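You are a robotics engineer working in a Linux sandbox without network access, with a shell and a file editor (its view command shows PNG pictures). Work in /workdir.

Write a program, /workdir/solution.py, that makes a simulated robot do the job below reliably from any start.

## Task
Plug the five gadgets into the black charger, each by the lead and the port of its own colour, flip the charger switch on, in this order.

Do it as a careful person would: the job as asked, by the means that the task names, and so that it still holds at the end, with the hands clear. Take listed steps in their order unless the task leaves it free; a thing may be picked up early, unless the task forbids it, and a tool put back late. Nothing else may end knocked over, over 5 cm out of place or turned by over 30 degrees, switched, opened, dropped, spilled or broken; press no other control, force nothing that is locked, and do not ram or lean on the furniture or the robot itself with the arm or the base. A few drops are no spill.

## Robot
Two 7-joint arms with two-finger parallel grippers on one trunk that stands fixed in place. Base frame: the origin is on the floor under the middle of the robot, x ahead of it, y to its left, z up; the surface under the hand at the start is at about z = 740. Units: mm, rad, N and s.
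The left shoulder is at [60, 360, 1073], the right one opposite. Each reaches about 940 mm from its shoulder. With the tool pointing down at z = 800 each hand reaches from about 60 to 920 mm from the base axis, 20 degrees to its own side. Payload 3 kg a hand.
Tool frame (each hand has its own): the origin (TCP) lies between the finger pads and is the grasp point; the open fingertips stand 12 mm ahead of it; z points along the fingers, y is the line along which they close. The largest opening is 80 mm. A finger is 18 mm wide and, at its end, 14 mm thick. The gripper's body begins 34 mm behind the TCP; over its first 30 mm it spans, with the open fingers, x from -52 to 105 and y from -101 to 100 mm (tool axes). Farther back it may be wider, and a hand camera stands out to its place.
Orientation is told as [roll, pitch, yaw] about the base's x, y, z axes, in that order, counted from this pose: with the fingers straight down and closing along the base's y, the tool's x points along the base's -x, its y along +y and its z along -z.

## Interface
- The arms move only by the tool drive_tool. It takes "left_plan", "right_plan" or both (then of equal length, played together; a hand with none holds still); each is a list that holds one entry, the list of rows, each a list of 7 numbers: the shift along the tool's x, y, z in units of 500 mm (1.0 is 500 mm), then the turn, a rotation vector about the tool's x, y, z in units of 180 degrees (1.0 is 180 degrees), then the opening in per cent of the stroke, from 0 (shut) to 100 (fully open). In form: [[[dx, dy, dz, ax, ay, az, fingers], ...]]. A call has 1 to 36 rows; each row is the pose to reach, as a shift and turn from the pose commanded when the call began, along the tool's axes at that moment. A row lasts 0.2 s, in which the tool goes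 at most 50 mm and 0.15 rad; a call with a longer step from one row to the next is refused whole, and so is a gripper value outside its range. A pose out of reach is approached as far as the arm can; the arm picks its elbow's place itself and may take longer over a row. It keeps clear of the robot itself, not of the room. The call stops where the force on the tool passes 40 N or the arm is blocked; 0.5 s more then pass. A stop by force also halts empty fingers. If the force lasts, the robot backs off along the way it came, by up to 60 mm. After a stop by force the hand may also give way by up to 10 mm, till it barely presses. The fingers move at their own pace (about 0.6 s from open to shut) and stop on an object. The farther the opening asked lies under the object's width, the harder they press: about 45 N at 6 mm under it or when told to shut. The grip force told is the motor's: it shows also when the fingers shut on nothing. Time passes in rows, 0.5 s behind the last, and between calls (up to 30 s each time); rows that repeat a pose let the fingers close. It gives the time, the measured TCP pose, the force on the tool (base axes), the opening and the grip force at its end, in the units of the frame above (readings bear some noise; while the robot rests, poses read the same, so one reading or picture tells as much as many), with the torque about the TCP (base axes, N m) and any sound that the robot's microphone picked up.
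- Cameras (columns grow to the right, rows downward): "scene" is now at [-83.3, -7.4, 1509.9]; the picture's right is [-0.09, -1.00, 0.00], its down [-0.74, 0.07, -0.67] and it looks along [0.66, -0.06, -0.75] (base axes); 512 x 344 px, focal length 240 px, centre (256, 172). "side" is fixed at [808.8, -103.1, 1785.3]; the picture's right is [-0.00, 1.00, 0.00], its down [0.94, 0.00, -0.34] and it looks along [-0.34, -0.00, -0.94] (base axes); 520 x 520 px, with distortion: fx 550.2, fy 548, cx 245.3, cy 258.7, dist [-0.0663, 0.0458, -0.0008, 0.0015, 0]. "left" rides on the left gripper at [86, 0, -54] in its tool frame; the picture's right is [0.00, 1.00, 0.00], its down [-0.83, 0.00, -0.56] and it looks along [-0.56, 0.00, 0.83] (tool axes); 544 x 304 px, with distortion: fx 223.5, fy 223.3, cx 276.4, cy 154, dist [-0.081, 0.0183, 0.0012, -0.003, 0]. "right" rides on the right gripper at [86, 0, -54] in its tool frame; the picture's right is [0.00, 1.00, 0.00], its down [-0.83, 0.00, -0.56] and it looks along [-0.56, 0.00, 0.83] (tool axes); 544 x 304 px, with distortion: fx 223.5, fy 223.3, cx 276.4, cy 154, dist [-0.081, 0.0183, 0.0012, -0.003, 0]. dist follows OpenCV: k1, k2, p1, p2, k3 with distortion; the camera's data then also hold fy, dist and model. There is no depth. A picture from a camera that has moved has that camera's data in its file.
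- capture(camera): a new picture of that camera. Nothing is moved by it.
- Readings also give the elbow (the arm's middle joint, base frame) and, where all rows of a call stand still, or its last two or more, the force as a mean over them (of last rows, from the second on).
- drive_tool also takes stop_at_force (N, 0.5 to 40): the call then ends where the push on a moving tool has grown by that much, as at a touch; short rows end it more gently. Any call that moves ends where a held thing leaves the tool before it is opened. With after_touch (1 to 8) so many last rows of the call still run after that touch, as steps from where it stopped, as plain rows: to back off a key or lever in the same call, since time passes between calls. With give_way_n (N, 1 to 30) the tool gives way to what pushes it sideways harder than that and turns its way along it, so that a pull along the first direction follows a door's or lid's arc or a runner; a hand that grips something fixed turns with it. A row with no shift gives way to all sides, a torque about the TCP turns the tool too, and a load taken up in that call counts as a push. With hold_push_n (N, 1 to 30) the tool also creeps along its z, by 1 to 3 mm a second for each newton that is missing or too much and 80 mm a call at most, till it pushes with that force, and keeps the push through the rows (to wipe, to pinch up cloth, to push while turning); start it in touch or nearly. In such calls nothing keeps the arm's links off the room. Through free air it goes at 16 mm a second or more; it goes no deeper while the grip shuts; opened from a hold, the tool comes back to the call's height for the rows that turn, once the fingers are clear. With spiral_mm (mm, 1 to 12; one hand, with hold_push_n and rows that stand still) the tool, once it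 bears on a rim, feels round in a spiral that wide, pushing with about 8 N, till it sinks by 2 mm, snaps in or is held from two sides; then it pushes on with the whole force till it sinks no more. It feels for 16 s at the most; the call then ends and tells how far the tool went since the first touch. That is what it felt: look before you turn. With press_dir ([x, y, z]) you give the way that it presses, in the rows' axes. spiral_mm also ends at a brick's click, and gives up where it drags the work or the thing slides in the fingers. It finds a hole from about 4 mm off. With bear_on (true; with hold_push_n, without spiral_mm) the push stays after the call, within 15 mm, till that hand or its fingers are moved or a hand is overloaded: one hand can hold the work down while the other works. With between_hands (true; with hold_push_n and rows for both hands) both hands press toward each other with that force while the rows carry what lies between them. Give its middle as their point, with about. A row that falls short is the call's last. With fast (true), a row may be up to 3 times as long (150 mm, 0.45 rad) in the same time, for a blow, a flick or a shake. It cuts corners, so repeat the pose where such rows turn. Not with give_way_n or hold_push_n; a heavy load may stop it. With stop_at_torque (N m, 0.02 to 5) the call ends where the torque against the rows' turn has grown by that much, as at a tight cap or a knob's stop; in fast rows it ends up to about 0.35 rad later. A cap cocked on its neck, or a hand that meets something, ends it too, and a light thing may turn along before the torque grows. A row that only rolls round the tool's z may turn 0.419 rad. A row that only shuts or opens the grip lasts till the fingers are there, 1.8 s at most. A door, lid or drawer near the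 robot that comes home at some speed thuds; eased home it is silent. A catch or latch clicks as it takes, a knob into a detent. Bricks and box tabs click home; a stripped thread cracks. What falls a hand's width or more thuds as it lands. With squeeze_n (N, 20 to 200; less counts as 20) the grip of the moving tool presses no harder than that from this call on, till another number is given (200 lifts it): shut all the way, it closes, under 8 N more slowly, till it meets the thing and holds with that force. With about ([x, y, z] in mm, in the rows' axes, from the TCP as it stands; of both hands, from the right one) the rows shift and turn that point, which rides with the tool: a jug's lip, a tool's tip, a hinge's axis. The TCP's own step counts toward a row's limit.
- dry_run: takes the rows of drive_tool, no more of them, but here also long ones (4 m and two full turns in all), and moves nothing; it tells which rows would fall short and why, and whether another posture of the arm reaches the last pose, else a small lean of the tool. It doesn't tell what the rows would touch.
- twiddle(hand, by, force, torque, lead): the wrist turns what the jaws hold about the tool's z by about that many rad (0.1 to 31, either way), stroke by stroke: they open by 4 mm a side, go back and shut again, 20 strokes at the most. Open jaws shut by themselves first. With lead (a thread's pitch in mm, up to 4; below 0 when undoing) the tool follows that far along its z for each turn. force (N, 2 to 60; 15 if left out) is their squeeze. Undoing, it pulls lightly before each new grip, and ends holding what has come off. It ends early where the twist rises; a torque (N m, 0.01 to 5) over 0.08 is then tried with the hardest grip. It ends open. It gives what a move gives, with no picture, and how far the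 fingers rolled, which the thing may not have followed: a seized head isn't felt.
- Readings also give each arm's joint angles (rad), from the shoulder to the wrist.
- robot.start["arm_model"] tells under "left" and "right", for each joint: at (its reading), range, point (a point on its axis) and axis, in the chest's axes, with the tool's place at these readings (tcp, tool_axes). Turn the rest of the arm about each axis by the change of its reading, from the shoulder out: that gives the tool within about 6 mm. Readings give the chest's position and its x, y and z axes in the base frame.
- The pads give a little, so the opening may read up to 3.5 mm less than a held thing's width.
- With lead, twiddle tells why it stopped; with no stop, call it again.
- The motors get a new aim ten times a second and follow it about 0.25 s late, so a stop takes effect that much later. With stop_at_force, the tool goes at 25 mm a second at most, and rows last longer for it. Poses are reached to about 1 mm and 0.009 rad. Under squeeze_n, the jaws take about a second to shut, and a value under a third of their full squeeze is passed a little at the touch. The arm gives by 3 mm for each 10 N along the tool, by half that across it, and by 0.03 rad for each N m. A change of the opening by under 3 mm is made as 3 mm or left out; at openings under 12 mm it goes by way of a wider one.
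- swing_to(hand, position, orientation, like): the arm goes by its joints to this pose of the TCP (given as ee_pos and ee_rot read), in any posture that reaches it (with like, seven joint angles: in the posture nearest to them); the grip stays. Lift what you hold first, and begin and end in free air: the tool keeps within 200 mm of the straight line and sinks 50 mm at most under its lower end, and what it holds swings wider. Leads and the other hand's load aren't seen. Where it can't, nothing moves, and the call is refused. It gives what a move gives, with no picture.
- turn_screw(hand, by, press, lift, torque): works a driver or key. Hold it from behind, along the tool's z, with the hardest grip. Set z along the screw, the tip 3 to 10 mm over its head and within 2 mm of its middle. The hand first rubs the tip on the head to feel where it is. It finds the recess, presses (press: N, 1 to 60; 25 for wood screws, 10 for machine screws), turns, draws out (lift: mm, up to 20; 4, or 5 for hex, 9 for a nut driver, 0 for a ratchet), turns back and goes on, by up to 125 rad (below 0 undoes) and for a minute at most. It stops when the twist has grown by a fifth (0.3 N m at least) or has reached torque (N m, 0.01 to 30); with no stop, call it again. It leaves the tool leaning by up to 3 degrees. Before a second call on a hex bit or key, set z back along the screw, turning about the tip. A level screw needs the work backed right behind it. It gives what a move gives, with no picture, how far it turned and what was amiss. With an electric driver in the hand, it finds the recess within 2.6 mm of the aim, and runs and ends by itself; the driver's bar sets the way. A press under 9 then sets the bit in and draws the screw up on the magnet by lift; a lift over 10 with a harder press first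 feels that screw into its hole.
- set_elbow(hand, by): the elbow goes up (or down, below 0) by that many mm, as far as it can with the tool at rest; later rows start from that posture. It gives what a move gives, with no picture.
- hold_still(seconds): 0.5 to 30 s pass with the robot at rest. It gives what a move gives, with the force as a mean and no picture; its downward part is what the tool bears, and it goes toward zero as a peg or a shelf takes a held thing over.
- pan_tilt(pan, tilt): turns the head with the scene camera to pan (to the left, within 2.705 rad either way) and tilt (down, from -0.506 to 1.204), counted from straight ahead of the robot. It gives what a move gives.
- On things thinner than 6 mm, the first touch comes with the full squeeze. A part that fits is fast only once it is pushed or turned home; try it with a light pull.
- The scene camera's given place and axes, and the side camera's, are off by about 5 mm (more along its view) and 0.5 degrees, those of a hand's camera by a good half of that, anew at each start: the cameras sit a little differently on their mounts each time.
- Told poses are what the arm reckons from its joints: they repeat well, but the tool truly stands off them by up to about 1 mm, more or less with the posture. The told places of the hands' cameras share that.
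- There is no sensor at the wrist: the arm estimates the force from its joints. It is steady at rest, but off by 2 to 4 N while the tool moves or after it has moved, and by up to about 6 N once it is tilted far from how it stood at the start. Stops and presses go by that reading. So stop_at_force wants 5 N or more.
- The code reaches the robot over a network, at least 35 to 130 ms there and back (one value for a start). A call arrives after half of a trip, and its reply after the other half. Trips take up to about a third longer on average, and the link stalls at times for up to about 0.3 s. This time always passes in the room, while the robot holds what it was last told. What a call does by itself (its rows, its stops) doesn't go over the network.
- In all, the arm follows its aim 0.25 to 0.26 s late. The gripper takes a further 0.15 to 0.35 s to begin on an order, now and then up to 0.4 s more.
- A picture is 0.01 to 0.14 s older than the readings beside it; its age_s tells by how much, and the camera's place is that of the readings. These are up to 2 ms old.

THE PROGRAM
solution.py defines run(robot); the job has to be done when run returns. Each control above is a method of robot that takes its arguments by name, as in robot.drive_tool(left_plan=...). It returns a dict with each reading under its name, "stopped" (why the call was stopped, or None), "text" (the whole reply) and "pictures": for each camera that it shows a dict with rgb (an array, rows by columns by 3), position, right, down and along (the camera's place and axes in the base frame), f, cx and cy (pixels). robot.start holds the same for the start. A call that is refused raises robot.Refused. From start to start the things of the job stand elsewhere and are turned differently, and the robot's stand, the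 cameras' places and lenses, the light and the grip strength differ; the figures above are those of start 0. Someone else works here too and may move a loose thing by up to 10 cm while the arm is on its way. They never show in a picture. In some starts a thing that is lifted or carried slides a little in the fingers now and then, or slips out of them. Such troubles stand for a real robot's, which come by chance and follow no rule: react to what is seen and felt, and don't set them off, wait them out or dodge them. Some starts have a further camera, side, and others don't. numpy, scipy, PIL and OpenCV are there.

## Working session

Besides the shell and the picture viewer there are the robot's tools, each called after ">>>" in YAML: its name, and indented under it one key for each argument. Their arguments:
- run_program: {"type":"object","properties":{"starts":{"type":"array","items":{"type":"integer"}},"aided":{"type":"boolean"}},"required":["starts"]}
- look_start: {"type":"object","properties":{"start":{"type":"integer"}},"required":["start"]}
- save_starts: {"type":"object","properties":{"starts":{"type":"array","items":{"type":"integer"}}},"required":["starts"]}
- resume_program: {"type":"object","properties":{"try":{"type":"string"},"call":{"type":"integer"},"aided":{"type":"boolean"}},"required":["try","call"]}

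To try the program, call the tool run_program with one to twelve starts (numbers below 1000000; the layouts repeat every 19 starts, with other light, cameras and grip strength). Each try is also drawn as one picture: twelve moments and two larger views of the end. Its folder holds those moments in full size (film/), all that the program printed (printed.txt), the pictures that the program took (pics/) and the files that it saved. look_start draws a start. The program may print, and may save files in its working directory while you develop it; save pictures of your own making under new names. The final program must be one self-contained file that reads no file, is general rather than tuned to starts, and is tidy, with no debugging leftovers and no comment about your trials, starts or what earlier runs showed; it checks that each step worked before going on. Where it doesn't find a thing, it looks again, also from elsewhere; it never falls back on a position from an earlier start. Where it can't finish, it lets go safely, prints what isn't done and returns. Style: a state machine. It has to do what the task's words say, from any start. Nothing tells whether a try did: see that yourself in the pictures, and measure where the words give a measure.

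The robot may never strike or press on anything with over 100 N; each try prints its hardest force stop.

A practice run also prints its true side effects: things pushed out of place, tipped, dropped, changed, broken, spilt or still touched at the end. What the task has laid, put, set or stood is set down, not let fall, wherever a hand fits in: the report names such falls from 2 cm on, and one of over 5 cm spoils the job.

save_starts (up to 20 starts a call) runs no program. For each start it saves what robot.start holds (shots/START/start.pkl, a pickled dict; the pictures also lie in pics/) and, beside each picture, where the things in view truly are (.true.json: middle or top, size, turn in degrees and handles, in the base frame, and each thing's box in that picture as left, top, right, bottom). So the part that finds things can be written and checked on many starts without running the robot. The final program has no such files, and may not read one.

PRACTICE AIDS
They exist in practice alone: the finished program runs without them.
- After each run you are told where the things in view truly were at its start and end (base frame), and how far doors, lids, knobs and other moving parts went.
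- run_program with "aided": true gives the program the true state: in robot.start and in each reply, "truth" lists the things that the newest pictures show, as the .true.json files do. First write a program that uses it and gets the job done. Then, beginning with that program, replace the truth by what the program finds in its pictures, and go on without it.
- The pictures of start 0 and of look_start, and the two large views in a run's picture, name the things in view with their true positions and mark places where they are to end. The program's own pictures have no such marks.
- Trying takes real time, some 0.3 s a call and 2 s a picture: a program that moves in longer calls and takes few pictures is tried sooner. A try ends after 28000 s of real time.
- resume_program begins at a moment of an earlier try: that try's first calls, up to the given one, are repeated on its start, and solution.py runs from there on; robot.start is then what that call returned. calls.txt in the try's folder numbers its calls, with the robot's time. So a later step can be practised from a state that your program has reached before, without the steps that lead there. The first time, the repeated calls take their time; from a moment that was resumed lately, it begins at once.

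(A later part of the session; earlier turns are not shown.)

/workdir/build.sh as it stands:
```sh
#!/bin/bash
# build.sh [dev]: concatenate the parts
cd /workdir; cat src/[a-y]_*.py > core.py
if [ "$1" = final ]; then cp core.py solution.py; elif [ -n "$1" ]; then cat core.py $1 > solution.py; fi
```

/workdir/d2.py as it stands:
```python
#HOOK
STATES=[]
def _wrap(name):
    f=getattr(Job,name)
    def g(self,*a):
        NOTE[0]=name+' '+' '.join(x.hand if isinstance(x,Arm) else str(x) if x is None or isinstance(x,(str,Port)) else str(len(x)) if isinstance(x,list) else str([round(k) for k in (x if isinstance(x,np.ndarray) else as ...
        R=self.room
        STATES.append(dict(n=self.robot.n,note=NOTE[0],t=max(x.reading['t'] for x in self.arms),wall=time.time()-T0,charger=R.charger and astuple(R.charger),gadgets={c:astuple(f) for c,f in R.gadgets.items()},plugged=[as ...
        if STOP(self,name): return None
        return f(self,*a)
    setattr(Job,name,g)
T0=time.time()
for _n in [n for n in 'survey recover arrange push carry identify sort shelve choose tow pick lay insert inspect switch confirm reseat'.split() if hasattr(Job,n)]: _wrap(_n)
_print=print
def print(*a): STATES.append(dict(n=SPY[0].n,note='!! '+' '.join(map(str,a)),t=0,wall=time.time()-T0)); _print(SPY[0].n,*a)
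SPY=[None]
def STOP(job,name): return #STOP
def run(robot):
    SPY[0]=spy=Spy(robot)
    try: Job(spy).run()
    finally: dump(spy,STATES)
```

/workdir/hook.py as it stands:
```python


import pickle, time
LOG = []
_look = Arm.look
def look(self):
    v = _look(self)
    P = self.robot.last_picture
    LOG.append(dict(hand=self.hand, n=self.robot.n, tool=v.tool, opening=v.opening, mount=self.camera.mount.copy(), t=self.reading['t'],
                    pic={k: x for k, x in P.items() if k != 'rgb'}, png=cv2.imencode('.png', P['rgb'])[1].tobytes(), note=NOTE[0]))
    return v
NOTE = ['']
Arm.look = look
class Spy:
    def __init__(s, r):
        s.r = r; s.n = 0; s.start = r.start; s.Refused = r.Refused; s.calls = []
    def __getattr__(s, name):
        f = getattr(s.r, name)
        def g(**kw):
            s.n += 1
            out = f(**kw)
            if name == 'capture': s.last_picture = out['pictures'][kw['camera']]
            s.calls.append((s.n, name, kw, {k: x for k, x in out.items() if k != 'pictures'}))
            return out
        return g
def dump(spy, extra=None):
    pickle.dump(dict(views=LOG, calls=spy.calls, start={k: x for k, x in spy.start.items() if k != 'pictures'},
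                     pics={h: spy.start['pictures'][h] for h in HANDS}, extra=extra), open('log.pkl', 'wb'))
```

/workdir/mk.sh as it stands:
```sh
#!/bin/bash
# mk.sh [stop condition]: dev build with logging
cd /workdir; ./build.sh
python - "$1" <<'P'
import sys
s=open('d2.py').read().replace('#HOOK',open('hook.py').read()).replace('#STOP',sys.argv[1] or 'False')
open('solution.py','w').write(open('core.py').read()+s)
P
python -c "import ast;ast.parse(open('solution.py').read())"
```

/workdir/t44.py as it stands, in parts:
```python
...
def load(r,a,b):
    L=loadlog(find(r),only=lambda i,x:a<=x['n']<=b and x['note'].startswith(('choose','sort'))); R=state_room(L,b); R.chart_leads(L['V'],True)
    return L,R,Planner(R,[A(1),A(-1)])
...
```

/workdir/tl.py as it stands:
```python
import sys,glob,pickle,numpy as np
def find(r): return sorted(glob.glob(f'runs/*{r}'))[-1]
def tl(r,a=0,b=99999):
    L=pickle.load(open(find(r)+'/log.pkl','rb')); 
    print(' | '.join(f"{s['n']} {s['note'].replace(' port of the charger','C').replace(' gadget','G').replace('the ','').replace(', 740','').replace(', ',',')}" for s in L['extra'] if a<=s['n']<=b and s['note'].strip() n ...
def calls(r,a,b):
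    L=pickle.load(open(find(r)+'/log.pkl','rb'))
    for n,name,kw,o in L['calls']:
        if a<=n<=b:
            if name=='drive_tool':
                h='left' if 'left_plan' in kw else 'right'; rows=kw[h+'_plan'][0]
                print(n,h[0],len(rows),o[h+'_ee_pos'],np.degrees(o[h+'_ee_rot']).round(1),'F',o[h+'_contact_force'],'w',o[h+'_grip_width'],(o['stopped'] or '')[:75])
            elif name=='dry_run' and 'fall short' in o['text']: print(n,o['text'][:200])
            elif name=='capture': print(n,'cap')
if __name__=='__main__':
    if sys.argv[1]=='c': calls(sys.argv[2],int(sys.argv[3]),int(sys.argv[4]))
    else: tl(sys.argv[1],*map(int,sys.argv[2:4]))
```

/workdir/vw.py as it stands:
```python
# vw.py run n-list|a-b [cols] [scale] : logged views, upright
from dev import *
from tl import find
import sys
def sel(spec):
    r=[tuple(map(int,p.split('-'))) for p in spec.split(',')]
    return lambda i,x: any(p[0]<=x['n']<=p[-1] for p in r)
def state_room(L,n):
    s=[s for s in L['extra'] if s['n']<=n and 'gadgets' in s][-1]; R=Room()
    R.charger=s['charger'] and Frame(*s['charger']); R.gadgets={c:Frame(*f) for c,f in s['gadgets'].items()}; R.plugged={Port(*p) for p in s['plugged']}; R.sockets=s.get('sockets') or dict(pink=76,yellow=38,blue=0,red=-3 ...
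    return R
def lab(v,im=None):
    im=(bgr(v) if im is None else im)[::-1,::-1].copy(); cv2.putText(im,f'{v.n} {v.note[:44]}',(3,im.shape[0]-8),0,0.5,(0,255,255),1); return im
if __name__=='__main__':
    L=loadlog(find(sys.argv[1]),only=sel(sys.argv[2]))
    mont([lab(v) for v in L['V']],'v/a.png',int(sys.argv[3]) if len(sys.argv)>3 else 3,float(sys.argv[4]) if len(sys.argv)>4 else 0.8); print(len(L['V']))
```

```bash
cd /workdir && cat > t61.py <<'E'
import sys,glob,pickle,numpy as np
for r in sorted(glob.glob(f'runs/{sys.argv[1]}_*')):
    L=pickle.load(open(r+'/log.pkl','rb')); S=L['extra']
    for a,s in zip(S,S[1:]):
        if 'stopped on its way' in s['note'] or 'no way' in s['note'] or 'no free path' in s['note'] or 'no room for the hand' in s['note']:
            n,name,kw,o=[c for c in L['calls'] if c[0]<=s['n'] and c[1]=='drive_tool'][-1]; h='left' if 'left_plan' in kw else 'right'
            t=o['text']; k=t.find('out of reach')
            print(r[-4:],s['n'],a['note'][:40],'|',s['note'][3:30],'|',n,h[0],len(kw[h+'_plan'][0]),o[h+'_ee_pos'],np.degrees(o[h+'_ee_rot']).round(),'w',o[h+'_grip_width'],'q',o[h+'_joint angles'],(o['stopped'] or '')[:90],t[max(k-100,0):k+160].replace('\n',' ') if k>0 else '')
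E
python t61.py 021; python tl.py c 021_start1023 1040 1055
```

```text
1012 226 shelve pink 2 | The right hand was stopped  | 226 r 22 [411.0, -242.7, 900.5] [ -0. -28. -42.] w 0.3 q [-2.48, 0.215, 2.852, 2.84, -1.105, 0.557, 2.082]  s: [-2.48, 0.215, 2.852, 2.84, -1.105, 0.557, 2.082] right_elbow: [81.9, -371.9, 1399.1] right hand out of reach, approached as far as the arm can: row 17 (row 17: joint 3, 7 at its end (1 is at the shoulder); short by 14.0 mm and 0.0 rad) right joints allow a
1015 785 tow the yellow gadget [608, -220, 740, - | The right hand was stopped  | 785 r 22 [615.4, -29.1, 791.5] [-0. -1. 45.] w 1.4 q [0.417, 0.698, 0.122, 1.833, -0.133, 0.599, -0.169] stopped in row 4 (right hand): the force on the tool changed by as much as was asked; the  
1019 694 lay the yellow port of the charger [573, | The left hand was stopped o | 694 l 6 [584.1, 25.4, 776.2] [ 11. -14. -55.] w 11.0 q [0.824, 0.672, -0.215, 2.103, 0.192, 0.091, -0.45] stopped in row 6 (left hand): the force on the tool changed by as much as was asked; the c 
1019 1739 tow the yellow gadget [484, 74, 740, 73] | The right hand was stopped  | 1739 r 22 [469.6, 16.6, 899.0] [ 0. -0. 58.] w 1.9 q [0.07, 0.347, 0.675, 2.192, -0.33, 0.695, -0.044] stopped in row 19 (right hand): the force on the tool changed by as much as was asked; the 
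1022 667 insert the red port of the charger [24,  | The left hand was stopped o | 667 l 9 [502.4, -14.0, 868.1] [ -1. -24.   1.] w 11.1 q [1.063, 0.682, -0.272, 1.642, 2.878, -0.572, -2.058]  : [1.063, 0.682, -0.272, 1.642, 2.878, -0.572, -2.058] left_elbow: [206.0, 143.1, 1268.2] left hand out of reach, approached as far as the arm can: row 6 (row 6: joint 5, 6 at its end (1 is at the shoulder); short by 24.0 mm and 0.017 rad) right_ee_pos: [591.0
1023 1054 choose  | it found no way there; noth | 1053 r 10 [590.3, -499.8, 1079.5] [ 0.  0. -0.] w 80.0 q [1.216, 0.532, -1.656, 2.018, 0.562, 1.234, -0.656]  
1023 1489 tow the red gadget None | The left hand was stopped o | 1489 l 22 [531.4, -94.9, 914.1] [  0.   0. -75.] w 1.4 q [0.789, 0.499, -0.023, 1.785, 0.009, 0.862, -0.545] stopped in row 10 (left hand): the force on the tool changed by as much as was asked; the  
1040 r 3 [643.6, -295.2, 776.1] [  0.  -27.9   0. ] F [-8.8, 0.9, 6.3] w 11.3 
1041 r 2 [644.1, -295.2, 776.1] [  0.  -27.8   0. ] F [-14.3, 1.4, 7.2] w 11.3 
1042 r 2 [644.1, -295.2, 776.1] [  0.  -27.8   0. ] F [-15.9, 1.5, 7.6] w 11.3 
1043 r 3 [646.6, -295.1, 775.4] [  0.  -27.7   0.1] F [-16.6, 1.7, 5.9] w 11.3 
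1044 r 3 [648.3, -295.1, 775.4] [  0.  -27.6   0.1] F [-21.8, 1.8, 4.4] w 11.3 
1045 r 2 [648.4, -295.0, 775.4] [  0.  -27.6   0. ] F [-26.6, 2.1, 4.8] w 11.3 
1046 r 4 [648.3, -295.0, 775.3] [  0.  -27.9   0. ] F [0.1, 1.1, 2.4] w 11.3 
1047 r 6 [648.3, -295.0, 774.5] [  0.  -27.4   0. ] F [0.1, 0.7, 0.4] w 24.2 
1048 r 4 [627.2, -295.0, 813.7] [  0.1 -27.4   0. ] F [-0.6, -0.1, -2.0] w 24.2 
1050 r 10 [616.4, -270.4, 929.0] [-0.1  0.5 -0.3] F [-0.7, 1.6, 1.0] w 24.2 
1051 cap
1053 r 10 [590.3, -499.8, 1079.5] [ 0.   0.3 -0.2] F [1.3, 1.3, 0.2] w 80.0 
1055 r 4 [590.9, -498.6, 1124.7] [ 0.   0.2 -0.2] F [0.1, 0.8, 0.4] w 80.0 
```

```bash
cd /workdir && cp -r src src_v22 && ./mk.sh ""
```

```text
(no output)
```

>>> run_program:
  starts: [1028,1029,1033,1035,1036,1037,1038,1039,1040,1042,1043,1044]

```text
start 1028: the program ran to its end; ended at 1267 s after 785 calls; force stops 0; side effects: none; picture: runs/022_start1028/film.png
truly, at the start (base frame, mm): green lead middle [545.0, 196.0, 742.0]; green plug middle [448.0, 97.0, 746.0], turned -125.0 degrees; green plug middle [482.0, 73.0, 746.0], turned -152.0 degrees; red lead middle [630.0, 50.0, 743.0]; red plug middle [554.0, -87.0, 746.0], turned -97.0 degrees; red plug middle [593.0, -101.0, 746.0], turned -109.0 degrees; yellow lead middle [627.0, 140.0, 742.0]; yellow plug middle [597.0, 13.0, 746.0], turned -143.0 degrees; yellow plug middle [638.0, 6.0, 746.0], turned 147.0 degrees; blue lead middle [465.0, -385.0, 742.0]; blue plug middle [453.0, -237.0, 746.0], turned 46.0 degrees; blue plug middle [495.0, -240.0, 746.0], turned 73.0 degrees; pink lead middle [550.0, -296.0, 742.0]; pink plug middle [523.0, -176.0, 746.0], turned 68.0 degrees; pink plug middle [565.0, -174.0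, 746.0], turned 62.0 degrees; charger switch middle [757.0, -170.0, 797.0], turned to -9.0 degrees (shut -9.0, open 9.0)
truly, at the end (base frame, mm): green lead middle [587.0, -265.0, 759.0]; green plug middle [699.0, -176.0, 768.0], turned -168.0 degrees; green plug middle [710.0, -388.0, 768.0], turned -3.0 degrees; red lead middle [581.0, -311.0, 757.0]; red plug middle [700.0, -138.0, 768.0], turned -114.0 degrees; red plug middle [706.0, -516.0, 768.0], turned -94.0 degrees; yellow lead middle [610.0, -183.0, 752.0]; yellow plug middle [700.0, -62.0, 768.0], turned -101.0 degrees; yellow plug middle [716.0, -290.0, 768.0], turned -61.0 degrees; blue lead middle [575.0, 49.0, 749.0]; blue plug middle [698.0, 198.0, 768.0], turned 149.0 degrees; blue plug middle [700.0, -100.0, 768.0], turned -139.0 degrees; pink lead middle [586.0, 34.0, 752.0]; pink plug middle [710.0, 79.0, 768.0], turned -125.0 degrees; pink plug middle [700.0, -24.0, 768.0], turned -114.0 degrees; charger switch middle [757.0, -170.0, 797.0], turned to 9.0 degrees (shut -9.0, open 9.0)
truly, parts that move: charger switch turns from -9 (shut) to 9 (open) degrees: -9 at the start, -9 to 9 on the way, 9 at the end
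492 The fingers didn't get the yellow plug alone.
785 All is plugged in and on.

start 1029: the program ran to its end; ended at 1329 s after 805 calls; force stops 0; side effects: none; picture: runs/022_start1029/film.png
truly, at the start (base frame, mm): green lead middle [420.0, 155.0, 742.0]; green plug middle [375.0, 24.0, 746.0], turned -100.0 degrees; green plug middle [417.0, 17.0, 746.0], turned -127.0 degrees; red lead middle [512.0, 284.0, 742.0]; red plug middle [450.0, 133.0, 746.0], turned -150.0 degrees; red plug middle [491.0, 122.0, 746.0], turned -91.0 degrees; yellow lead middle [585.0, 206.0, 742.0]; yellow plug middle [579.0, 76.0, 746.0], turned -120.0 degrees; yellow plug middle [621.0, 75.0, 746.0], turned 164.0 degrees; blue lead middle [405.0, -236.0, 742.0]; blue plug middle [438.0, -91.0, 746.0], turned 29.0 degrees; blue plug middle [477.0, -107.0, 746.0], turned 55.0 degrees; pink lead middle [557.0, -171.0, 742.0]; pink plug middle [562.0, -48.0, 746.0], turned 53.0 degrees; pink plug middle [603.0, -57.0, 746.0], turned 47.0 degrees; charger switch middle [707.0, -70.0, 797.0], turned to -9.0 degrees (shut -9.0, open 9.0)
truly, at the end (base frame, mm): green lead middle [545.0, -181.0, 750.0]; green plug middle [650.0, -76.0, 768.0], turned -159.0 degrees; green plug middle [660.0, -285.0, 768.0], turned -162.0 degrees; red lead middle [552.0, -219.0, 759.0]; red plug middle [656.0, -402.0, 768.0], turned -113.0 degrees; red plug middle [650.0, -38.0, 768.0], turned -114.0 degrees; yellow lead middle [556.0, -76.0, 753.0]; yellow plug middle [650.0, 38.0, 768.0], turned -101.0 degrees; yellow plug middle [665.0, -186.0, 767.0], turned -149.0 degrees; blue lead middle [556.0, 131.0, 752.0]; blue plug middle [650.0, 0.0, 768.0],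 turned -138.0 degrees; blue plug middle [648.0, 282.0, 768.0], turned -133.0 degrees; pink lead middle [536.0, 131.0, 750.0]; pink plug middle [660.0, 176.0, 768.0], turned -140.0 degrees; pink plug middle [650.0, 76.0, 768.0], turned -145.0 degrees; charger switch middle [707.0, -70.0, 797.0], turned to 9.0 degrees (shut -9.0, open 9.0)
truly, parts that move: charger switch turns from -9 (shut) to 9 (open) degrees: -9 at the start, -9 to 9 on the way, 9 at the end
805 All is plugged in and on.

start 1033: the program ran to its end; ended at 1351 s after 830 calls; force stops 0; side effects: none; picture: runs/022_start1033/film.png
truly, at the start (base frame, mm): green lead middle [472.0, 127.0, 742.0]; green plug middle [455.0, -10.0, 746.0], turned -88.0 degrees; green plug middle [497.0, -9.0, 746.0], turned -115.0 degrees; red lead middle [545.0, 119.0, 743.0]; red plug middle [548.0, -45.0, 746.0], turned -138.0 degrees; red plug middle [589.0, -38.0, 746.0], turned -88.0 degrees; yellow lead middle [603.0, 78.0, 743.0]; yellow plug middle [670.0, -37.0, 746.0], turned -144.0 degrees; yellow plug middle [702.0, -11.0, 746.0], turned -145.0 degrees; blue lead middle [556.0, -283.0, 744.0]; blue plug middle [488.0, -151.0, 746.0], turned 22.0 degrees; blue plug middle [528.0, -138.0, 746.0], turned 38.0 degrees; pink lead middle [597.0, -301.0, 743.0]; pink plug middle [596.0, -173.0, 746.0], turned 178.0 degrees; pink plug middle [638.0, -191.0, 746.0], turned -176.0 degrees; charger switch middle [807.0, -120.0, 797.0], turned to -9.0 degrees (shut -9.0, open 9.0)
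truly, at the end (base frame, mm): green lead middle [633.0, -209.0, 761.0]; green plug middle [750.0, -126.0, 768.0], turned -142.0 degrees; green plug middle [760.0, -321.0, 768.0], turned 2.0 degrees; red lead middle [640.0, -254.0, 750.0]; red plug middle [750.0, -88.0, 768.0], turned 148.0 degrees; red plug middle [756.0, -420.0, 768.0], turned -94.0 degrees; yellow lead middle [667.0, -128.0, 755.0]; yellow plug middle [750.0, -12.0, 768.0], turned -96.0 degrees; yellow plug middle [766.0, -222.0, 768.0], turned -126.0 degrees; blue lead middle [621.0, 87.0, 749.0]; blue plug middle [748.0, 229.0, 768.0], turned -136.0 degrees; blue plug middle [750.0, -50.0, 768.0], turned -147.0 degrees; pink lead middle [717.0, 19.0, 751.0]; pink plug middle [750.0, 26.0, 769.0], turned -5.0 degrees; pink plug middle [760.0, 120.0, 768.0], turned -90.0 degrees; charger switch middle [807.0, -120.0, 797.0], turned to 9.0 degrees (shut -9.0, open 9.0)
truly, parts that move: charger switch turns from -9 (shut) to 9 (open) degrees: -9 at the start, -9 to 9 on the way, 9 at the end
830 All is plugged in and on.

start 1035: the program ran to its end; ended at 1422 s after 890 calls; force stops 0; side effects: none; picture: runs/022_start1035/film.png
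truly, at the start (base frame, mm): green lead middle [531.0, 206.0, 742.0]; green plug middle [449.0, 94.0, 746.0], turned -122.0 degrees; green plug middle [486.0, 75.0, 746.0], turned -118.0 degrees; red lead middle [588.0, 99.0, 743.0]; red plug middle [492.0, -34.0, 746.0], turned 101.0 degrees; red plug middle [531.0, -53.0, 746.0], turned 60.0 degrees; yellow lead middle [546.0, 83.0, 744.0]; yellow plug middle [576.0, -47.0, 747.0], turned -67.0 degrees; yellow plug middle [615.0, -31.0, 746.0], turned 161.0 degrees; blue lead middle [477.0, -426.0, 742.0]; blue plug middle [494.0, -279.0, 746.0], turned 35.0 degrees; blue plug middle [535.0, -290.0, 746.0], turned 62.0 degrees; pink lead middle [660.0, -279.0, 742.0]; pink plug middle [643.0, -160.0, 746.0], turned 81.0 degrees; pink plug middle [685.0, -156.0, 746.0], turned -134.0 degrees; charger switch middle [757.0, -170.0, 797.0], turned to -9.0 degrees (shut -9.0, open 9.0)
truly, at the end (base frame, mm): green lead middle [596.0, -279.0, 751.0]; green plug middle [700.0, -176.0, 768.0], turned -180.0 degrees; green plug middle [710.0, -384.0, 768.0], turned -142.0 degrees; red lead middle [615.0, -324.0, 754.0]; red plug middle [700.0, -138.0, 768.0], turned -89.0 degrees; red plug middle [706.0, -504.0, 768.0], turned 90.0 degrees; yellow lead middle [613.0, -172.0, 752.0]; yellow plug middle [700.0, -62.0, 768.0], turned 95.0 degrees; yellow plug middle [716.0, -273.0, 768.0], turned 41.0 degrees; blue lead middle [659.0, -5.0, 759.0]; blue plug middle [699.0, -100.0, 768.0], turned -38.0 degrees; blue plug middle [698.0, 179.0, 768.0], turned 91.0 degrees; pink lead middle [586.0, 33.0, 751.0]; pink plug middle [710.0, 66.0, 768.0], turned -143.0 degrees; pink plug middle [700.0, -24.0, 768.0],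 turned -166.0 degrees; charger switch middle [758.0, -170.0, 797.0], turned to 9.0 degrees (shut -9.0, open 9.0)
truly, parts that move: charger switch turns from -9 (shut) to 9 (open) degrees: -9 at the start, -9 to 9 on the way, 9 at the end
890 All is plugged in and on.

start 1036: the program ran to its end; ended at 1321 s after 800 calls; force stops 0; side effects: none; picture: runs/022_start1036/film.png
truly, at the start (base frame, mm): green lead middle [452.0, 301.0, 742.0]; green plug middle [477.0, 165.0, 746.0], turned -145.0 degrees; green plug middle [517.0, 178.0, 746.0], turned -135.0 degrees; red lead middle [672.0, 433.0, 743.0]; red plug middle [635.0, 276.0, 746.0], turned -146.0 degrees; red plug middle [675.0, 270.0, 746.0], turned -49.0 degrees; yellow lead middle [662.0, 335.0, 743.0]; yellow plug middle [656.0, 201.0, 746.0], turned -173.0 degrees; yellow plug middle [698.0, 207.0, 746.0], turned 166.0 degrees; blue lead middle [472.0, -96.0, 742.0]; blue plug middle [536.0, 37.0, 746.0], turned 32.0 degrees; blue plug middle [571.0, 14.0, 746.0], turned 81.0 degrees; pink lead middle [583.0, -58.0, 742.0]; pink plug middle [624.0, 58.0, 746.0], turned 35.0 degrees; pink plug middle [661.0, 38.0, 746.0], turned 27.0 degrees; charger switch middle [807.0, 30.0, 797.0], turned to -9.0 degrees (shut -9.0, open 9.0)
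truly, at the end (base frame, mm): green lead middle [648.0, -89.0, 749.0]; green plug middle [749.0, 24.0, 767.0], turned -142.0 degrees; green plug middle [760.0, -187.0, 768.0], turned -105.0 degrees; red lead middle [658.0, -114.0, 758.0]; red plug middle [750.0, 62.0, 768.0], turned -90.0 degrees; red plug middle [755.0, -307.0, 769.0], turned 90.0 degrees; yellow lead middle [664.0, 22.0, 755.0]; yellow plug middle [750.0, 138.0, 768.0], turned -91.0 degrees; yellow plug middle [766.0, -83.0, 768.0], turned -32.0 degrees; blue lead middle [628.0, 249.0, 749.0]; blue plug middle [747.0, 411.0, 768.0], turned -155.0 degrees; blue plug middle [750.0, 100.0, 768.0], turned -144.0 degrees; pink lead middle [647.0, 243.0, 755.0]; pink plug middle [760.0, 293.0, 768.0], turned 26.0 degrees; pink plug middle [750.0, 176.0, 768.0], turned -24.0 degrees; charger switch middle [807.0, 30.0, 797.0], turned to 9.0 degrees (shut -9.0, open 9.0)
truly, parts that move: charger switch turns from -9 (shut) to 9 (open) degrees: -9 at the start, -9 to 9 on the way, 9 at the end
258 The fingers have no room at the pink plug.
800 All is plugged in and on.

start 1037: the program ran to its end; ended at 2973 s after 1880 calls; force stops 0; side effects: none; picture: runs/022_start1037/film.png
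truly, at the start (base frame, mm): green lead middle [486.0, 77.0, 746.0]; green plug middle [426.0, -44.0, 746.0], turned -104.0 degrees; green plug middle [466.0, -55.0, 746.0], turned -104.0 degrees; red lead middle [442.0, 181.0, 742.0]; red plug middle [488.0, 25.0, 746.0], turned -78.0 degrees; red plug middle [527.0, 42.0, 746.0], turned 41.0 degrees; yellow lead middle [645.0, 112.0, 742.0]; yellow plug middle [643.0, -6.0, 746.0], turned -85.0 degrees; yellow plug middle [683.0, -17.0, 746.0], turned 167.0 degrees; blue lead middle [592.0, -169.0, 742.0]; blue plug middle [553.0, -26.0, 746.0], turned -91.0 degrees; blue plug middle [595.0, -22.0, 746.0], turned 143.0 degrees; pink lead middle [612.0, -272.0, 743.0]; pink plug middle [592.0, -153.0, 746.0], turned 80.0 degrees; pink plug middle [632.0, -148.0, 746.0], turned -3.0 degrees; charger switch middle [757.0, -120.0, 797.0], turned to -9.0 degrees (shut -9.0, open 9.0)
truly, at the end (base frame, mm): green lead middle [604.0, -235.0, 755.0]; green plug middle [700.0, -126.0, 768.0], turned -112.0 degrees; green plug middle [710.0, -342.0, 768.0], turned -167.0 degrees; red lead middle [606.0, -273.0, 760.0]; red plug middle [706.0, -469.0, 768.0], turned -18.0 degrees; red plug middle [700.0, -88.0, 768.0], turned 62.0 degrees; yellow lead middle [644.0, -144.0, 779.0]; yellow plug middle [699.0, -12.0, 768.0], turned 46.0 degrees; yellow plug middle [715.0, -232.0, 769.0], turned 90.0 degrees; blue lead middle [571.0, 85.0, 750.0]; blue plug middle [698.0, 226.0, 768.0], turned 166.0 degrees; blue plug middle [700.0, -50.0, 768.0], turned 143.0 degrees; pink lead middle [586.0, 77.0, 753.0]; pink plug middle [710.0, 122.0, 768.0], turned -173.0 degrees; pink plug middle [700.0, 26.0, 768.0], turned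 173.0 degrees; charger switch middle [757.0, -120.0, 797.0], turned to 9.0 degrees (shut -9.0, open 9.0)
truly, parts that move: charger switch turns from -9 (shut) to 9 (open) degrees: -9 at the start, -9 to 9 on the way, 9 at the end
232 The right hand was stopped on its way.
452 The fingers didn't get the red plug alone.
486 The fingers didn't get the red plug alone.
811 The yellow plug won't lie free.
846 The fingers didn't get the yellow plug alone.
857 The right hand was stopped on its way.
950 The yellow plug won't lie free.
961 The right hand was stopped on its way.
1054 The yellow plug won't lie free.
1127 The yellow plug won't lie free.
1141 The right hand was stopped on its way.
1197 The fingers didn't get the yellow plug alone.
1226 The fingers didn't get the yellow plug alone.
1306 The yellow plug won't lie free.
1354 The fingers didn't get the yellow plug alone.
1408 The yellow plug won't lie free.
1419 The right hand was stopped on its way.
1509 The yellow plug won't lie free.
1523 The right hand was stopped on its way.
1618 The yellow plug won't lie free.
1630 The right hand was stopped on its way.
1688 The fingers didn't get the yellow plug alone.
1713 There is no plug in the yellow port of the charger.
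1778 The fingers didn't get the yellow plug alone.
1789 The right hand was stopped on its way.
1880 All is plugged in and on.

start 1038: the program ran to its end; ended at 2062 s after 1557 calls; force stops 10, the hardest at 51 N; side effects: charge flosser tipped; picture: runs/022_start1038/film.png
truly, at the start (base frame, mm): green lead middle [431.0, 402.0, 742.0]; green plug middle [391.0, 270.0, 746.0], turned -98.0 degrees; green plug middle [433.0, 263.0, 746.0], turned -125.0 degrees; red lead middle [475.0, 299.0, 742.0]; red plug middle [439.0, 138.0, 746.0], turned 178.0 degrees; red plug middle [480.0, 142.0, 746.0], turned -100.0 degrees; yellow lead middle [617.0, 318.0, 742.0]; yellow plug middle [572.0, 207.0, 746.0], turned -104.0 degrees; yellow plug middle [606.0, 182.0, 746.0], turned 129.0 degrees; blue lead middle [363.0, -137.0, 742.0]; blue plug middle [369.0, 11.0, 746.0], turned 39.0 degrees; blue plug middle [411.0, 3.0, 746.0], turned 66.0 degrees; pink lead middle [586.0, -175.0, 742.0]; pink plug middle [586.0, -52.0, 746.0], turned 55.0 degrees; pink plug middle [627.0, -59.0, 746.0], turned 49.0 degrees; charger switch middle [707.0, 30.0, 797.0], turned to -9.0 degrees (shut -9.0, open 9.0)
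truly, at the end (base frame, mm): green lead middle [458.0, 566.0, 742.0]; green plug middle [596.0, 548.0, 746.0], turned 26.0 degrees; green plug middle [587.0, 614.0, 746.0], turned -56.0 degrees; red lead middle [555.0, -141.0, 801.0]; red plug middle [604.0, -210.0, 750.0], turned -47.0 degrees; red plug middle [649.0, 62.0, 768.0], turned 122.0 degrees; yellow lead middle [434.0, 675.0, 746.0]; yellow plug middle [551.0, 660.0, 746.0], turned 67.0 degrees; yellow plug middle [561.0, 694.0, 746.0], turned 75.0 degrees; blue lead middle [529.0, -93.0, 810.0]; blue plug middle [512.0, -192.0, 843.0], turned -140.0 degrees; blue plug middle [648.0, 99.0, 768.0], turned 52.0 degrees; pink lead middle [553.0, 152.0, 753.0]; pink plug middle [653.0, 240.0, 768.0], turned 119.0 degrees; pink plug middle [650.0, 176.0, 768.0], turned 105.0 degrees; charger switch middle [707.0, 30.0, 797.0], turned to -9.0 degrees (shut -9.0, open 9.0)
truly, parts that move: charger switch turns from -9 (shut) to 9 (open) degrees: -9 at the start, -9 to -9 on the way, -9 at the end
460 The fingers didn't get the red plug alone.
522 A red plug is hard to get at.
545 A red plug is hard to get at.
559 The left hand was stopped on its way.
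601 The right hand was stopped on its way.
650 The left hand was stopped on its way.
691 The right hand was stopped on its way.
733 The left hand was stopped on its way.
772 The right hand was stopped on its way.
817 The left hand was stopped on its way.
862 The right hand was stopped on its way.
902 The left hand was stopped on its way.
941 The fingers have no room at the red plug.
964 The right hand was stopped on its way.
999 The blue gadget isn't where it was.
1033 The blue gadget isn't where it was.
1067 The blue gadget isn't where it was.
1101 The blue gadget isn't where it was.
1135 The blue gadget isn't where it was.
1169 The blue gadget isn't where it was.
1203 The blue gadget isn't where it was.
1237 The blue gadget isn't where it was.
1271 The blue gadget isn't where it was.
1305 The blue gadget isn't where it was.
1341 The blue gadget isn't where it was.
1377 The blue gadget isn't where it was.
1418 The left hand was stopped on its way.
1453 The blue gadget isn't where it was.
1487 The blue gadget isn't where it was.
1521 The blue gadget isn't where it was.
1555 The blue gadget isn't where it was.
1557 Not done: the yellow port of the charger has no plug in it; the yellow gadget has no plug in it; the green port of the charger has no plug in it; the green gadget has no plug in it; the red gadget has no plug in it; the charger isn't switched on.

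start 1039: the program ran to its end; ended at 1377 s after 847 calls; force stops 0; side effects: none; picture: runs/022_start1039/film.png
truly, at the start (base frame, mm): green lead middle [434.0, 215.0, 741.0]; green plug middle [478.0, 84.0, 746.0], turned -140.0 degrees; green plug middle [515.0, 103.0, 746.0], turned -152.0 degrees; red lead middle [583.0, 123.0, 742.0]; red plug middle [575.0, -40.0, 746.0], turned -131.0 degrees; red plug middle [616.0, -37.0, 746.0], turned -72.0 degrees; yellow lead middle [645.0, 186.0, 742.0]; yellow plug middle [643.0, 52.0, 746.0], turned -102.0 degrees; yellow plug middle [684.0, 58.0, 746.0], turned -109.0 degrees; blue lead middle [478.0, -327.0, 742.0]; blue plug middle [548.0, -196.0, 746.0], turned 26.0 degrees; blue plug middle [582.0, -221.0, 746.0], turned 58.0 degrees; pink lead middle [671.0, -252.0, 742.0]; pink plug middle [617.0, -142.0, 746.0], turned 87.0 degrees; pink plug middle [657.0, -130.0, 746.0], turned 0.0 degrees; charger switch middle [807.0, -120.0, 797.0], turned to -9.0 degrees (shut -9.0, open 9.0)
truly, at the end (base frame, mm): green lead middle [653.0, -237.0, 751.0]; green plug middle [750.0, -126.0, 768.0], turned -120.0 degrees; green plug middle [759.0, -343.0, 767.0], turned -171.0 degrees; red lead middle [682.0, -286.0, 772.0]; red plug middle [750.0, -88.0, 768.0], turned 91.0 degrees; red plug middle [755.0, -441.0, 769.0], turned -2.0 degrees; yellow lead middle [658.0, -126.0, 752.0]; yellow plug middle [750.0, -12.0, 768.0], turned -107.0 degrees; yellow plug middle [765.0, -237.0, 768.0], turned 27.0 degrees; blue lead middle [630.0, 108.0, 750.0]; blue plug middle [748.0, 270.0, 768.0], turned -96.0 degrees; blue plug middle [750.0, -50.0, 768.0], turned -162.0 degrees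; pink lead middle [637.0, 57.0, 751.0]; pink plug middle [760.0, 114.0, 768.0], turned -170.0 degrees; pink plug middle [750.0, 26.0, 768.0], turned -159.0 degrees; charger switch middle [807.0, -120.0, 797.0], turned to 9.0 degrees (shut -9.0, open 9.0)
truly, parts that move: charger switch turns from -9 (shut) to 9 (open) degrees: -9 at the start, -9 to 9 on the way, 9 at the end
68 The pink gadget didn't slide.
145 The pink gadget didn't slide.
608 The fingers didn't get the green plug alone.
753 The fingers didn't get the red plug alone.
847 All is plugged in and on.

start 1040: the program ran to its end; ended at 1390 s after 822 calls; force stops 1, the hardest at 40 N; side effects: none; picture: runs/022_start1040/film.png
truly, at the start (base frame, mm): green lead middle [413.0, 293.0, 743.0]; green plug middle [432.0, 155.0, 746.0], turned -82.0 degrees; green plug middle [467.0, 169.0, 746.0], turned -72.0 degrees; red lead middle [389.0, 200.0, 739.0]; red plug middle [465.0, 56.0, 746.0], turned -148.0 degrees; red plug middle [499.0, 80.0, 746.0], turned -148.0 degrees; yellow lead middle [491.0, 163.0, 742.0]; yellow plug middle [554.0, 43.0, 746.0], turned -157.0 degrees; yellow plug middle [585.0, 71.0, 746.0], turned -40.0 degrees; blue lead middle [372.0, -181.0, 737.0]; blue plug middle [429.0, -44.0, 746.0], turned 125.0 degrees; blue plug middle [465.0, -66.0, 746.0], turned 153.0 degrees; pink lead middle [613.0, -163.0, 742.0]; pink plug middle [542.0, -62.0, 746.0], turned 90.0 degrees; pink plug middle [580.0, -44.0, 746.0], turned 84.0 degrees; charger switch middle [757.0, -70.0, 797.0], turned to -9.0 degrees (shut -9.0, open 9.0)
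truly, at the end (base frame, mm): green lead middle [583.0, -155.0, 760.0]; green plug middle [700.0, -76.0, 768.0], turned -140.0 degrees; green plug middle [710.0, -269.0, 768.0], turned -150.0 degrees; red lead middle [600.0, -209.0, 756.0]; red plug middle [706.0, -393.0, 768.0], turned 90.0 degrees; red plug middle [700.0, -38.0, 768.0], turned 66.0 degrees; yellow lead middle [609.0, -78.0, 753.0]; yellow plug middle [700.0, 38.0, 768.0], turned -116.0 degrees; yellow plug middle [716.0, -179.0, 768.0], turned -116.0 degrees; blue lead middle [576.0, 133.0, 751.0]; blue plug middle [698.0, 295.0, 768.0], turned 164.0 degrees; blue plug middle [699.0, 0.0, 768.0], turned -158.0 degrees; pink lead middle [599.0, 135.0, 752.0]; pink plug middle [700.0, 76.0, 768.0], turned -178.0 degrees; pink plug middle [710.0, 206.0, 768.0], turned 124.0 degrees; charger switch middle [757.0, -70.0, 797.0], turned to 9.0 degrees (shut -9.0, open 9.0)
truly, parts that move: charger switch turns from -9 (shut) to 9 (open) degrees: -9 at the start, -9 to 9 on the way, 9 at the end
822 All is plugged in and on.

start 1042: the program ran to its end; ended at 1536 s after 903 calls; force stops 0; side effects: none; picture: runs/022_start1042/film.png
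truly, at the start (base frame, mm): green lead middle [321.0, 261.0, 738.0]; green plug middle [365.0, 130.0, 746.0], turned -126.0 degrees; green plug middle [402.0, 149.0, 746.0], turned -162.0 degrees; red lead middle [512.0, 302.0, 742.0]; red plug middle [488.0, 161.0, 746.0], turned -97.0 degrees; red plug middle [524.0, 139.0, 746.0], turned 136.0 degrees; yellow lead middle [602.0, 179.0, 742.0]; yellow plug middle [570.0, 65.0, 746.0], turned -91.0 degrees; yellow plug middle [606.0, 44.0, 746.0], turned 115.0 degrees; blue lead middle [460.0, -118.0, 742.0]; blue plug middle [455.0, 23.0, 746.0], turned 65.0 degrees; blue plug middle [496.0, 28.0, 746.0], turned -129.0 degrees; pink lead middle [500.0, -256.0, 742.0]; pink plug middle [520.0, -135.0, 746.0], turned 45.0 degrees; pink plug middle [560.0, -148.0, 746.0], turned 39.0 degrees; charger switch middle [707.0, -70.0, 797.0], turned to -9.0 degrees (shut -9.0, open 9.0)
truly, at the end (base frame, mm): green lead middle [546.0, -185.0, 753.0]; green plug middle [650.0, -76.0, 768.0], turned -118.0 degrees; green plug middle [660.0, -295.0, 768.0], turned -120.0 degrees; red lead middle [530.0, -191.0, 752.0]; red plug middle [649.0, -38.0, 768.0], turned -149.0 degrees; red plug middle [656.0, -395.0, 768.0], turned -134.0 degrees; yellow lead middle [554.0, -66.0, 753.0]; yellow plug middle [649.0, 38.0, 768.0], turned -145.0 degrees; yellow plug middle [666.0, -172.0, 768.0], turned -173.0 degrees; blue lead middle [591.0, 135.0, 753.0]; blue plug middle [650.0, 0.0, 768.0], turned -126.0 degrees; blue plug middle [648.0, 286.0, 768.0], turned 180.0 degrees; pink lead middle [537.0, 133.0, 749.0]; pink plug middle [660.0, 179.0, 768.0], turned -146.0 degrees; pink plug middle [649.0, 76.0, 767.0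], turned -174.0 degrees; charger switch middle [707.0, -70.0, 797.0], turned to 9.0 degrees (shut -9.0, open 9.0)
truly, parts that move: charger switch turns from -9 (shut) to 9 (open) degrees: -9 at the start, -9 to 9 on the way, 9 at the end
108 The yellow gadget didn't slide.
168 The yellow gadget didn't slide.
903 All is plugged in and on.

start 1043: the program ran to its end; ended at 1270 s after 773 calls; force stops 1, the hardest at 40 N; side effects: none; picture: runs/022_start1043/film.png
truly, at the start (base frame, mm): green lead middle [394.0, 252.0, 742.0]; green plug middle [390.0, 113.0, 746.0], turned -83.0 degrees; green plug middle [431.0, 118.0, 746.0], turned -110.0 degrees; red lead middle [497.0, 282.0, 742.0]; red plug middle [474.0, 121.0, 746.0], turned -136.0 degrees; red plug middle [516.0, 120.0, 746.0], turned -77.0 degrees; yellow lead middle [605.0, 226.0, 742.0]; yellow plug middle [570.0, 106.0, 746.0], turned -103.0 degrees; yellow plug middle [609.0, 90.0, 746.0], turned 116.0 degrees; blue lead middle [376.0, -227.0, 742.0]; blue plug middle [437.0, -92.0, 746.0], turned 27.0 degrees; blue plug middle [473.0, -114.0, 746.0], turned 52.0 degrees; pink lead middle [527.0, -214.0, 742.0]; pink plug middle [513.0, -92.0, 746.0], turned 62.0 degrees; pink plug middle [555.0, -94.0, 746.0], turned 56.0 degrees; charger switch middle [707.0, -20.0, 797.0], turned to -9.0 degrees (shut -9.0, open 9.0)
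truly, at the end (base frame, mm): green lead middle [549.0, -134.0, 756.0]; green plug middle [650.0, -26.0, 768.0], turned 27.0 degrees; green plug middle [660.0, -258.0, 768.0], turned 92.0 degrees; red lead middle [533.0, -170.0, 756.0]; red plug middle [650.0, 12.0, 768.0], turned -102.0 degrees; red plug middle [656.0, -368.0, 768.0], turned 107.0 degrees; yellow lead middle [562.0, -16.0, 759.0]; yellow plug middle [650.0, 88.0, 768.0], turned 90.0 degrees; yellow plug middle [666.0, -120.0, 768.0], turned 67.0 degrees; blue lead middle [522.0, 192.0, 749.0]; blue plug middle [648.0, 333.0, 768.0], turned -156.0 degrees; blue plug middle [650.0, 50.0, 768.0], turned -147.0 degrees; pink lead middle [536.0, 181.0, 752.0]; pink plug middle [660.0, 230.0, 768.0], turned 153.0 degrees; pink plug middle [650.0, 126.0, 768.0], turned -123.0 degrees; charger switch middle [707.0, -20.0, 797.0], turned to 9.0 degrees (shut -9.0, open 9.0)
truly, parts that move: charger switch turns from -9 (shut) to 9 (open) degrees: -9 at the start, -9 to 9 on the way, 9 at the end
421 The fingers didn't get the yellow plug alone.
773 All is plugged in and on.

start 1044: the program ran to its end; ended at 1654 s after 1011 calls; force stops 0; side effects: none; picture: runs/022_start1044/film.png
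truly, at the start (base frame, mm): green lead middle [372.0, 295.0, 742.0]; green plug middle [361.0, 157.0, 746.0], turned -85.0 degrees; green plug middle [403.0, 160.0, 746.0], turned -113.0 degrees; red lead middle [458.0, 230.0, 742.0]; red plug middle [435.0, 66.0, 746.0], turned 130.0 degrees; red plug middle [474.0, 81.0, 746.0], turned -99.0 degrees; yellow lead middle [572.0, 140.0, 742.0]; yellow plug middle [545.0, 9.0, 746.0], turned -113.0 degrees; yellow plug middle [587.0, 7.0, 746.0], turned -120.0 degrees; blue lead middle [468.0, -194.0, 743.0]; blue plug middle [387.0, -72.0, 746.0], turned 20.0 degrees; blue plug middle [423.0, -51.0, 746.0], turned 19.0 degrees; pink lead middle [481.0, -251.0, 743.0]; pink plug middle [488.0, -127.0, 746.0], turned 75.0 degrees; pink plug middle [529.0, -139.0, 746.0], turned 78.0 degrees; charger switch middle [707.0, -70.0, 797.0], turned to -9.0 degrees (shut -9.0, open 9.0)
truly, at the end (base frame, mm): green lead middle [541.0, -153.0, 761.0]; green plug middle [650.0, -76.0, 768.0], turned -99.0 degrees; green plug middle [660.0, -274.0, 768.0], turned -90.0 degrees; red lead middle [541.0, -222.0, 755.0]; red plug middle [650.0, -38.0, 768.0], turned 170.0 degrees; red plug middle [656.0, -436.0, 768.0], turned -107.0 degrees; yellow lead middle [556.0, -96.0, 758.0]; yellow plug middle [650.0, 38.0, 768.0], turned 90.0 degrees; yellow plug middle [666.0, -175.0, 768.0], turned 90.0 degrees; blue lead middle [554.0, 144.0, 758.0]; blue plug middle [650.0, 0.0, 768.0], turned 90.0 degrees; blue plug middle [648.0, 300.0, 768.0], turned -95.0 degrees; pink lead middle [553.0, 118.0, 753.0]; pink plug middle [660.0, 195.0, 768.0], turned 176.0 degrees; pink plug middle [650.0, 76.0, 768.0], turned 93.0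 degrees; charger switch middle [707.0, -70.0, 797.0], turned to 9.0 degrees (shut -9.0, open 9.0)
truly, parts that move: charger switch turns from -9 (shut) to 9 (open) degrees: -9 at the start, -9 to 9 on the way, 9 at the end
341 The blue plug isn't where it was.
635 The fingers have no room at the yellow plug.
659 The fingers have no room at the yellow plug.
1011 All is plugged in and on.
```

```bash
cd /workdir; timeout 200 python top.py 022_start1038 100-965 4; python tl.py 022_start1038 100 970 2600
```

```text
25
108 identify  | 111 sort  | 120 shelve yellow 2 | 137 sort  | 146 shelve green 2 | 162 sort  | 168 shelve red 2 | 184 sort  | 190 sort  | 198 shelve blue 2 | 214 sort  | 220 shelve pink 2 | 237 sort  | 252 pick pinkG [520,165,19] left | 263 insert pinkG [24,0,0,-5,1] | 300 pick pinkC [572,109,-41] left | 312 insert pinkC [24,0,0,-5,1] | 344 pick blueG [521,12,45] left | 357 insert blueG [24,0,0,-5,1] | 391 pick blueC [575,-11,-74] left | 402 lay blueC [576,-11,-73] [15,10,0,-3,1] | 408 pick blueC [585,116,0] left | 420 insert blueC [24,0,0,-5,1] | 448 pick redC [629,533,38] left | 460 !! The fingers didn't get red plug alone. | 460 tow redC [628,529,38] | 483 pick redC [562,84,-32] left | 495 insert redC [24,0,0,-5,1] | 522 !! A red plug is hard to get at. | 522 tow redG [631,464,52] | 545 !! A red plug is hard to get at. | 545 tow redG [632,464,56] | 559 !! The left hand was stopped on its way. | 559 recover  | 562 survey  | 599 pick redG [578,-198,-59] right | 601 !! The right hand was stopped on its way. | 601 recover  | 602 survey  | 641 pick redG [561,-197,-20] left | 650 !! The left hand was stopped on its way. | 650 recover  | 651 survey  | 688 pick redG [577,-238,-9] right | 691 !! The right hand was stopped on its way. | 691 recover  | 692 survey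  | 728 pick redG [579,-222,-9] left | 733 !! The left hand was stopped on its way. | 733 recover  | 734 survey  | 769 pick redG [568,-231,-8] right | 772 !! The right hand was stopped on its way. | 772 recover  | 773 survey  | 811 pick redG [530,-264,-5] left | 817 !! The left hand was stopped on its way. | 817 recover  | 818 survey  | 855 pick redG [534,-264,-9] right | 862 !! The right hand was stopped on its way. | 862 recover  | 863 survey  | 897 pick redG [532,-265,-10] left | 902 !! The left hand was stopped on its way. | 902 recover  | 903 survey  | 938 pick redG [566,-236,89] right | 941 !! The fingers have no room at red plug. | 941 tow redG [534,-269,13] | 956 pick redG [603,-209,53] right | 964 !! The right hand was stopped on its way. | 964 recover  | 965 survey  wall 2118
```

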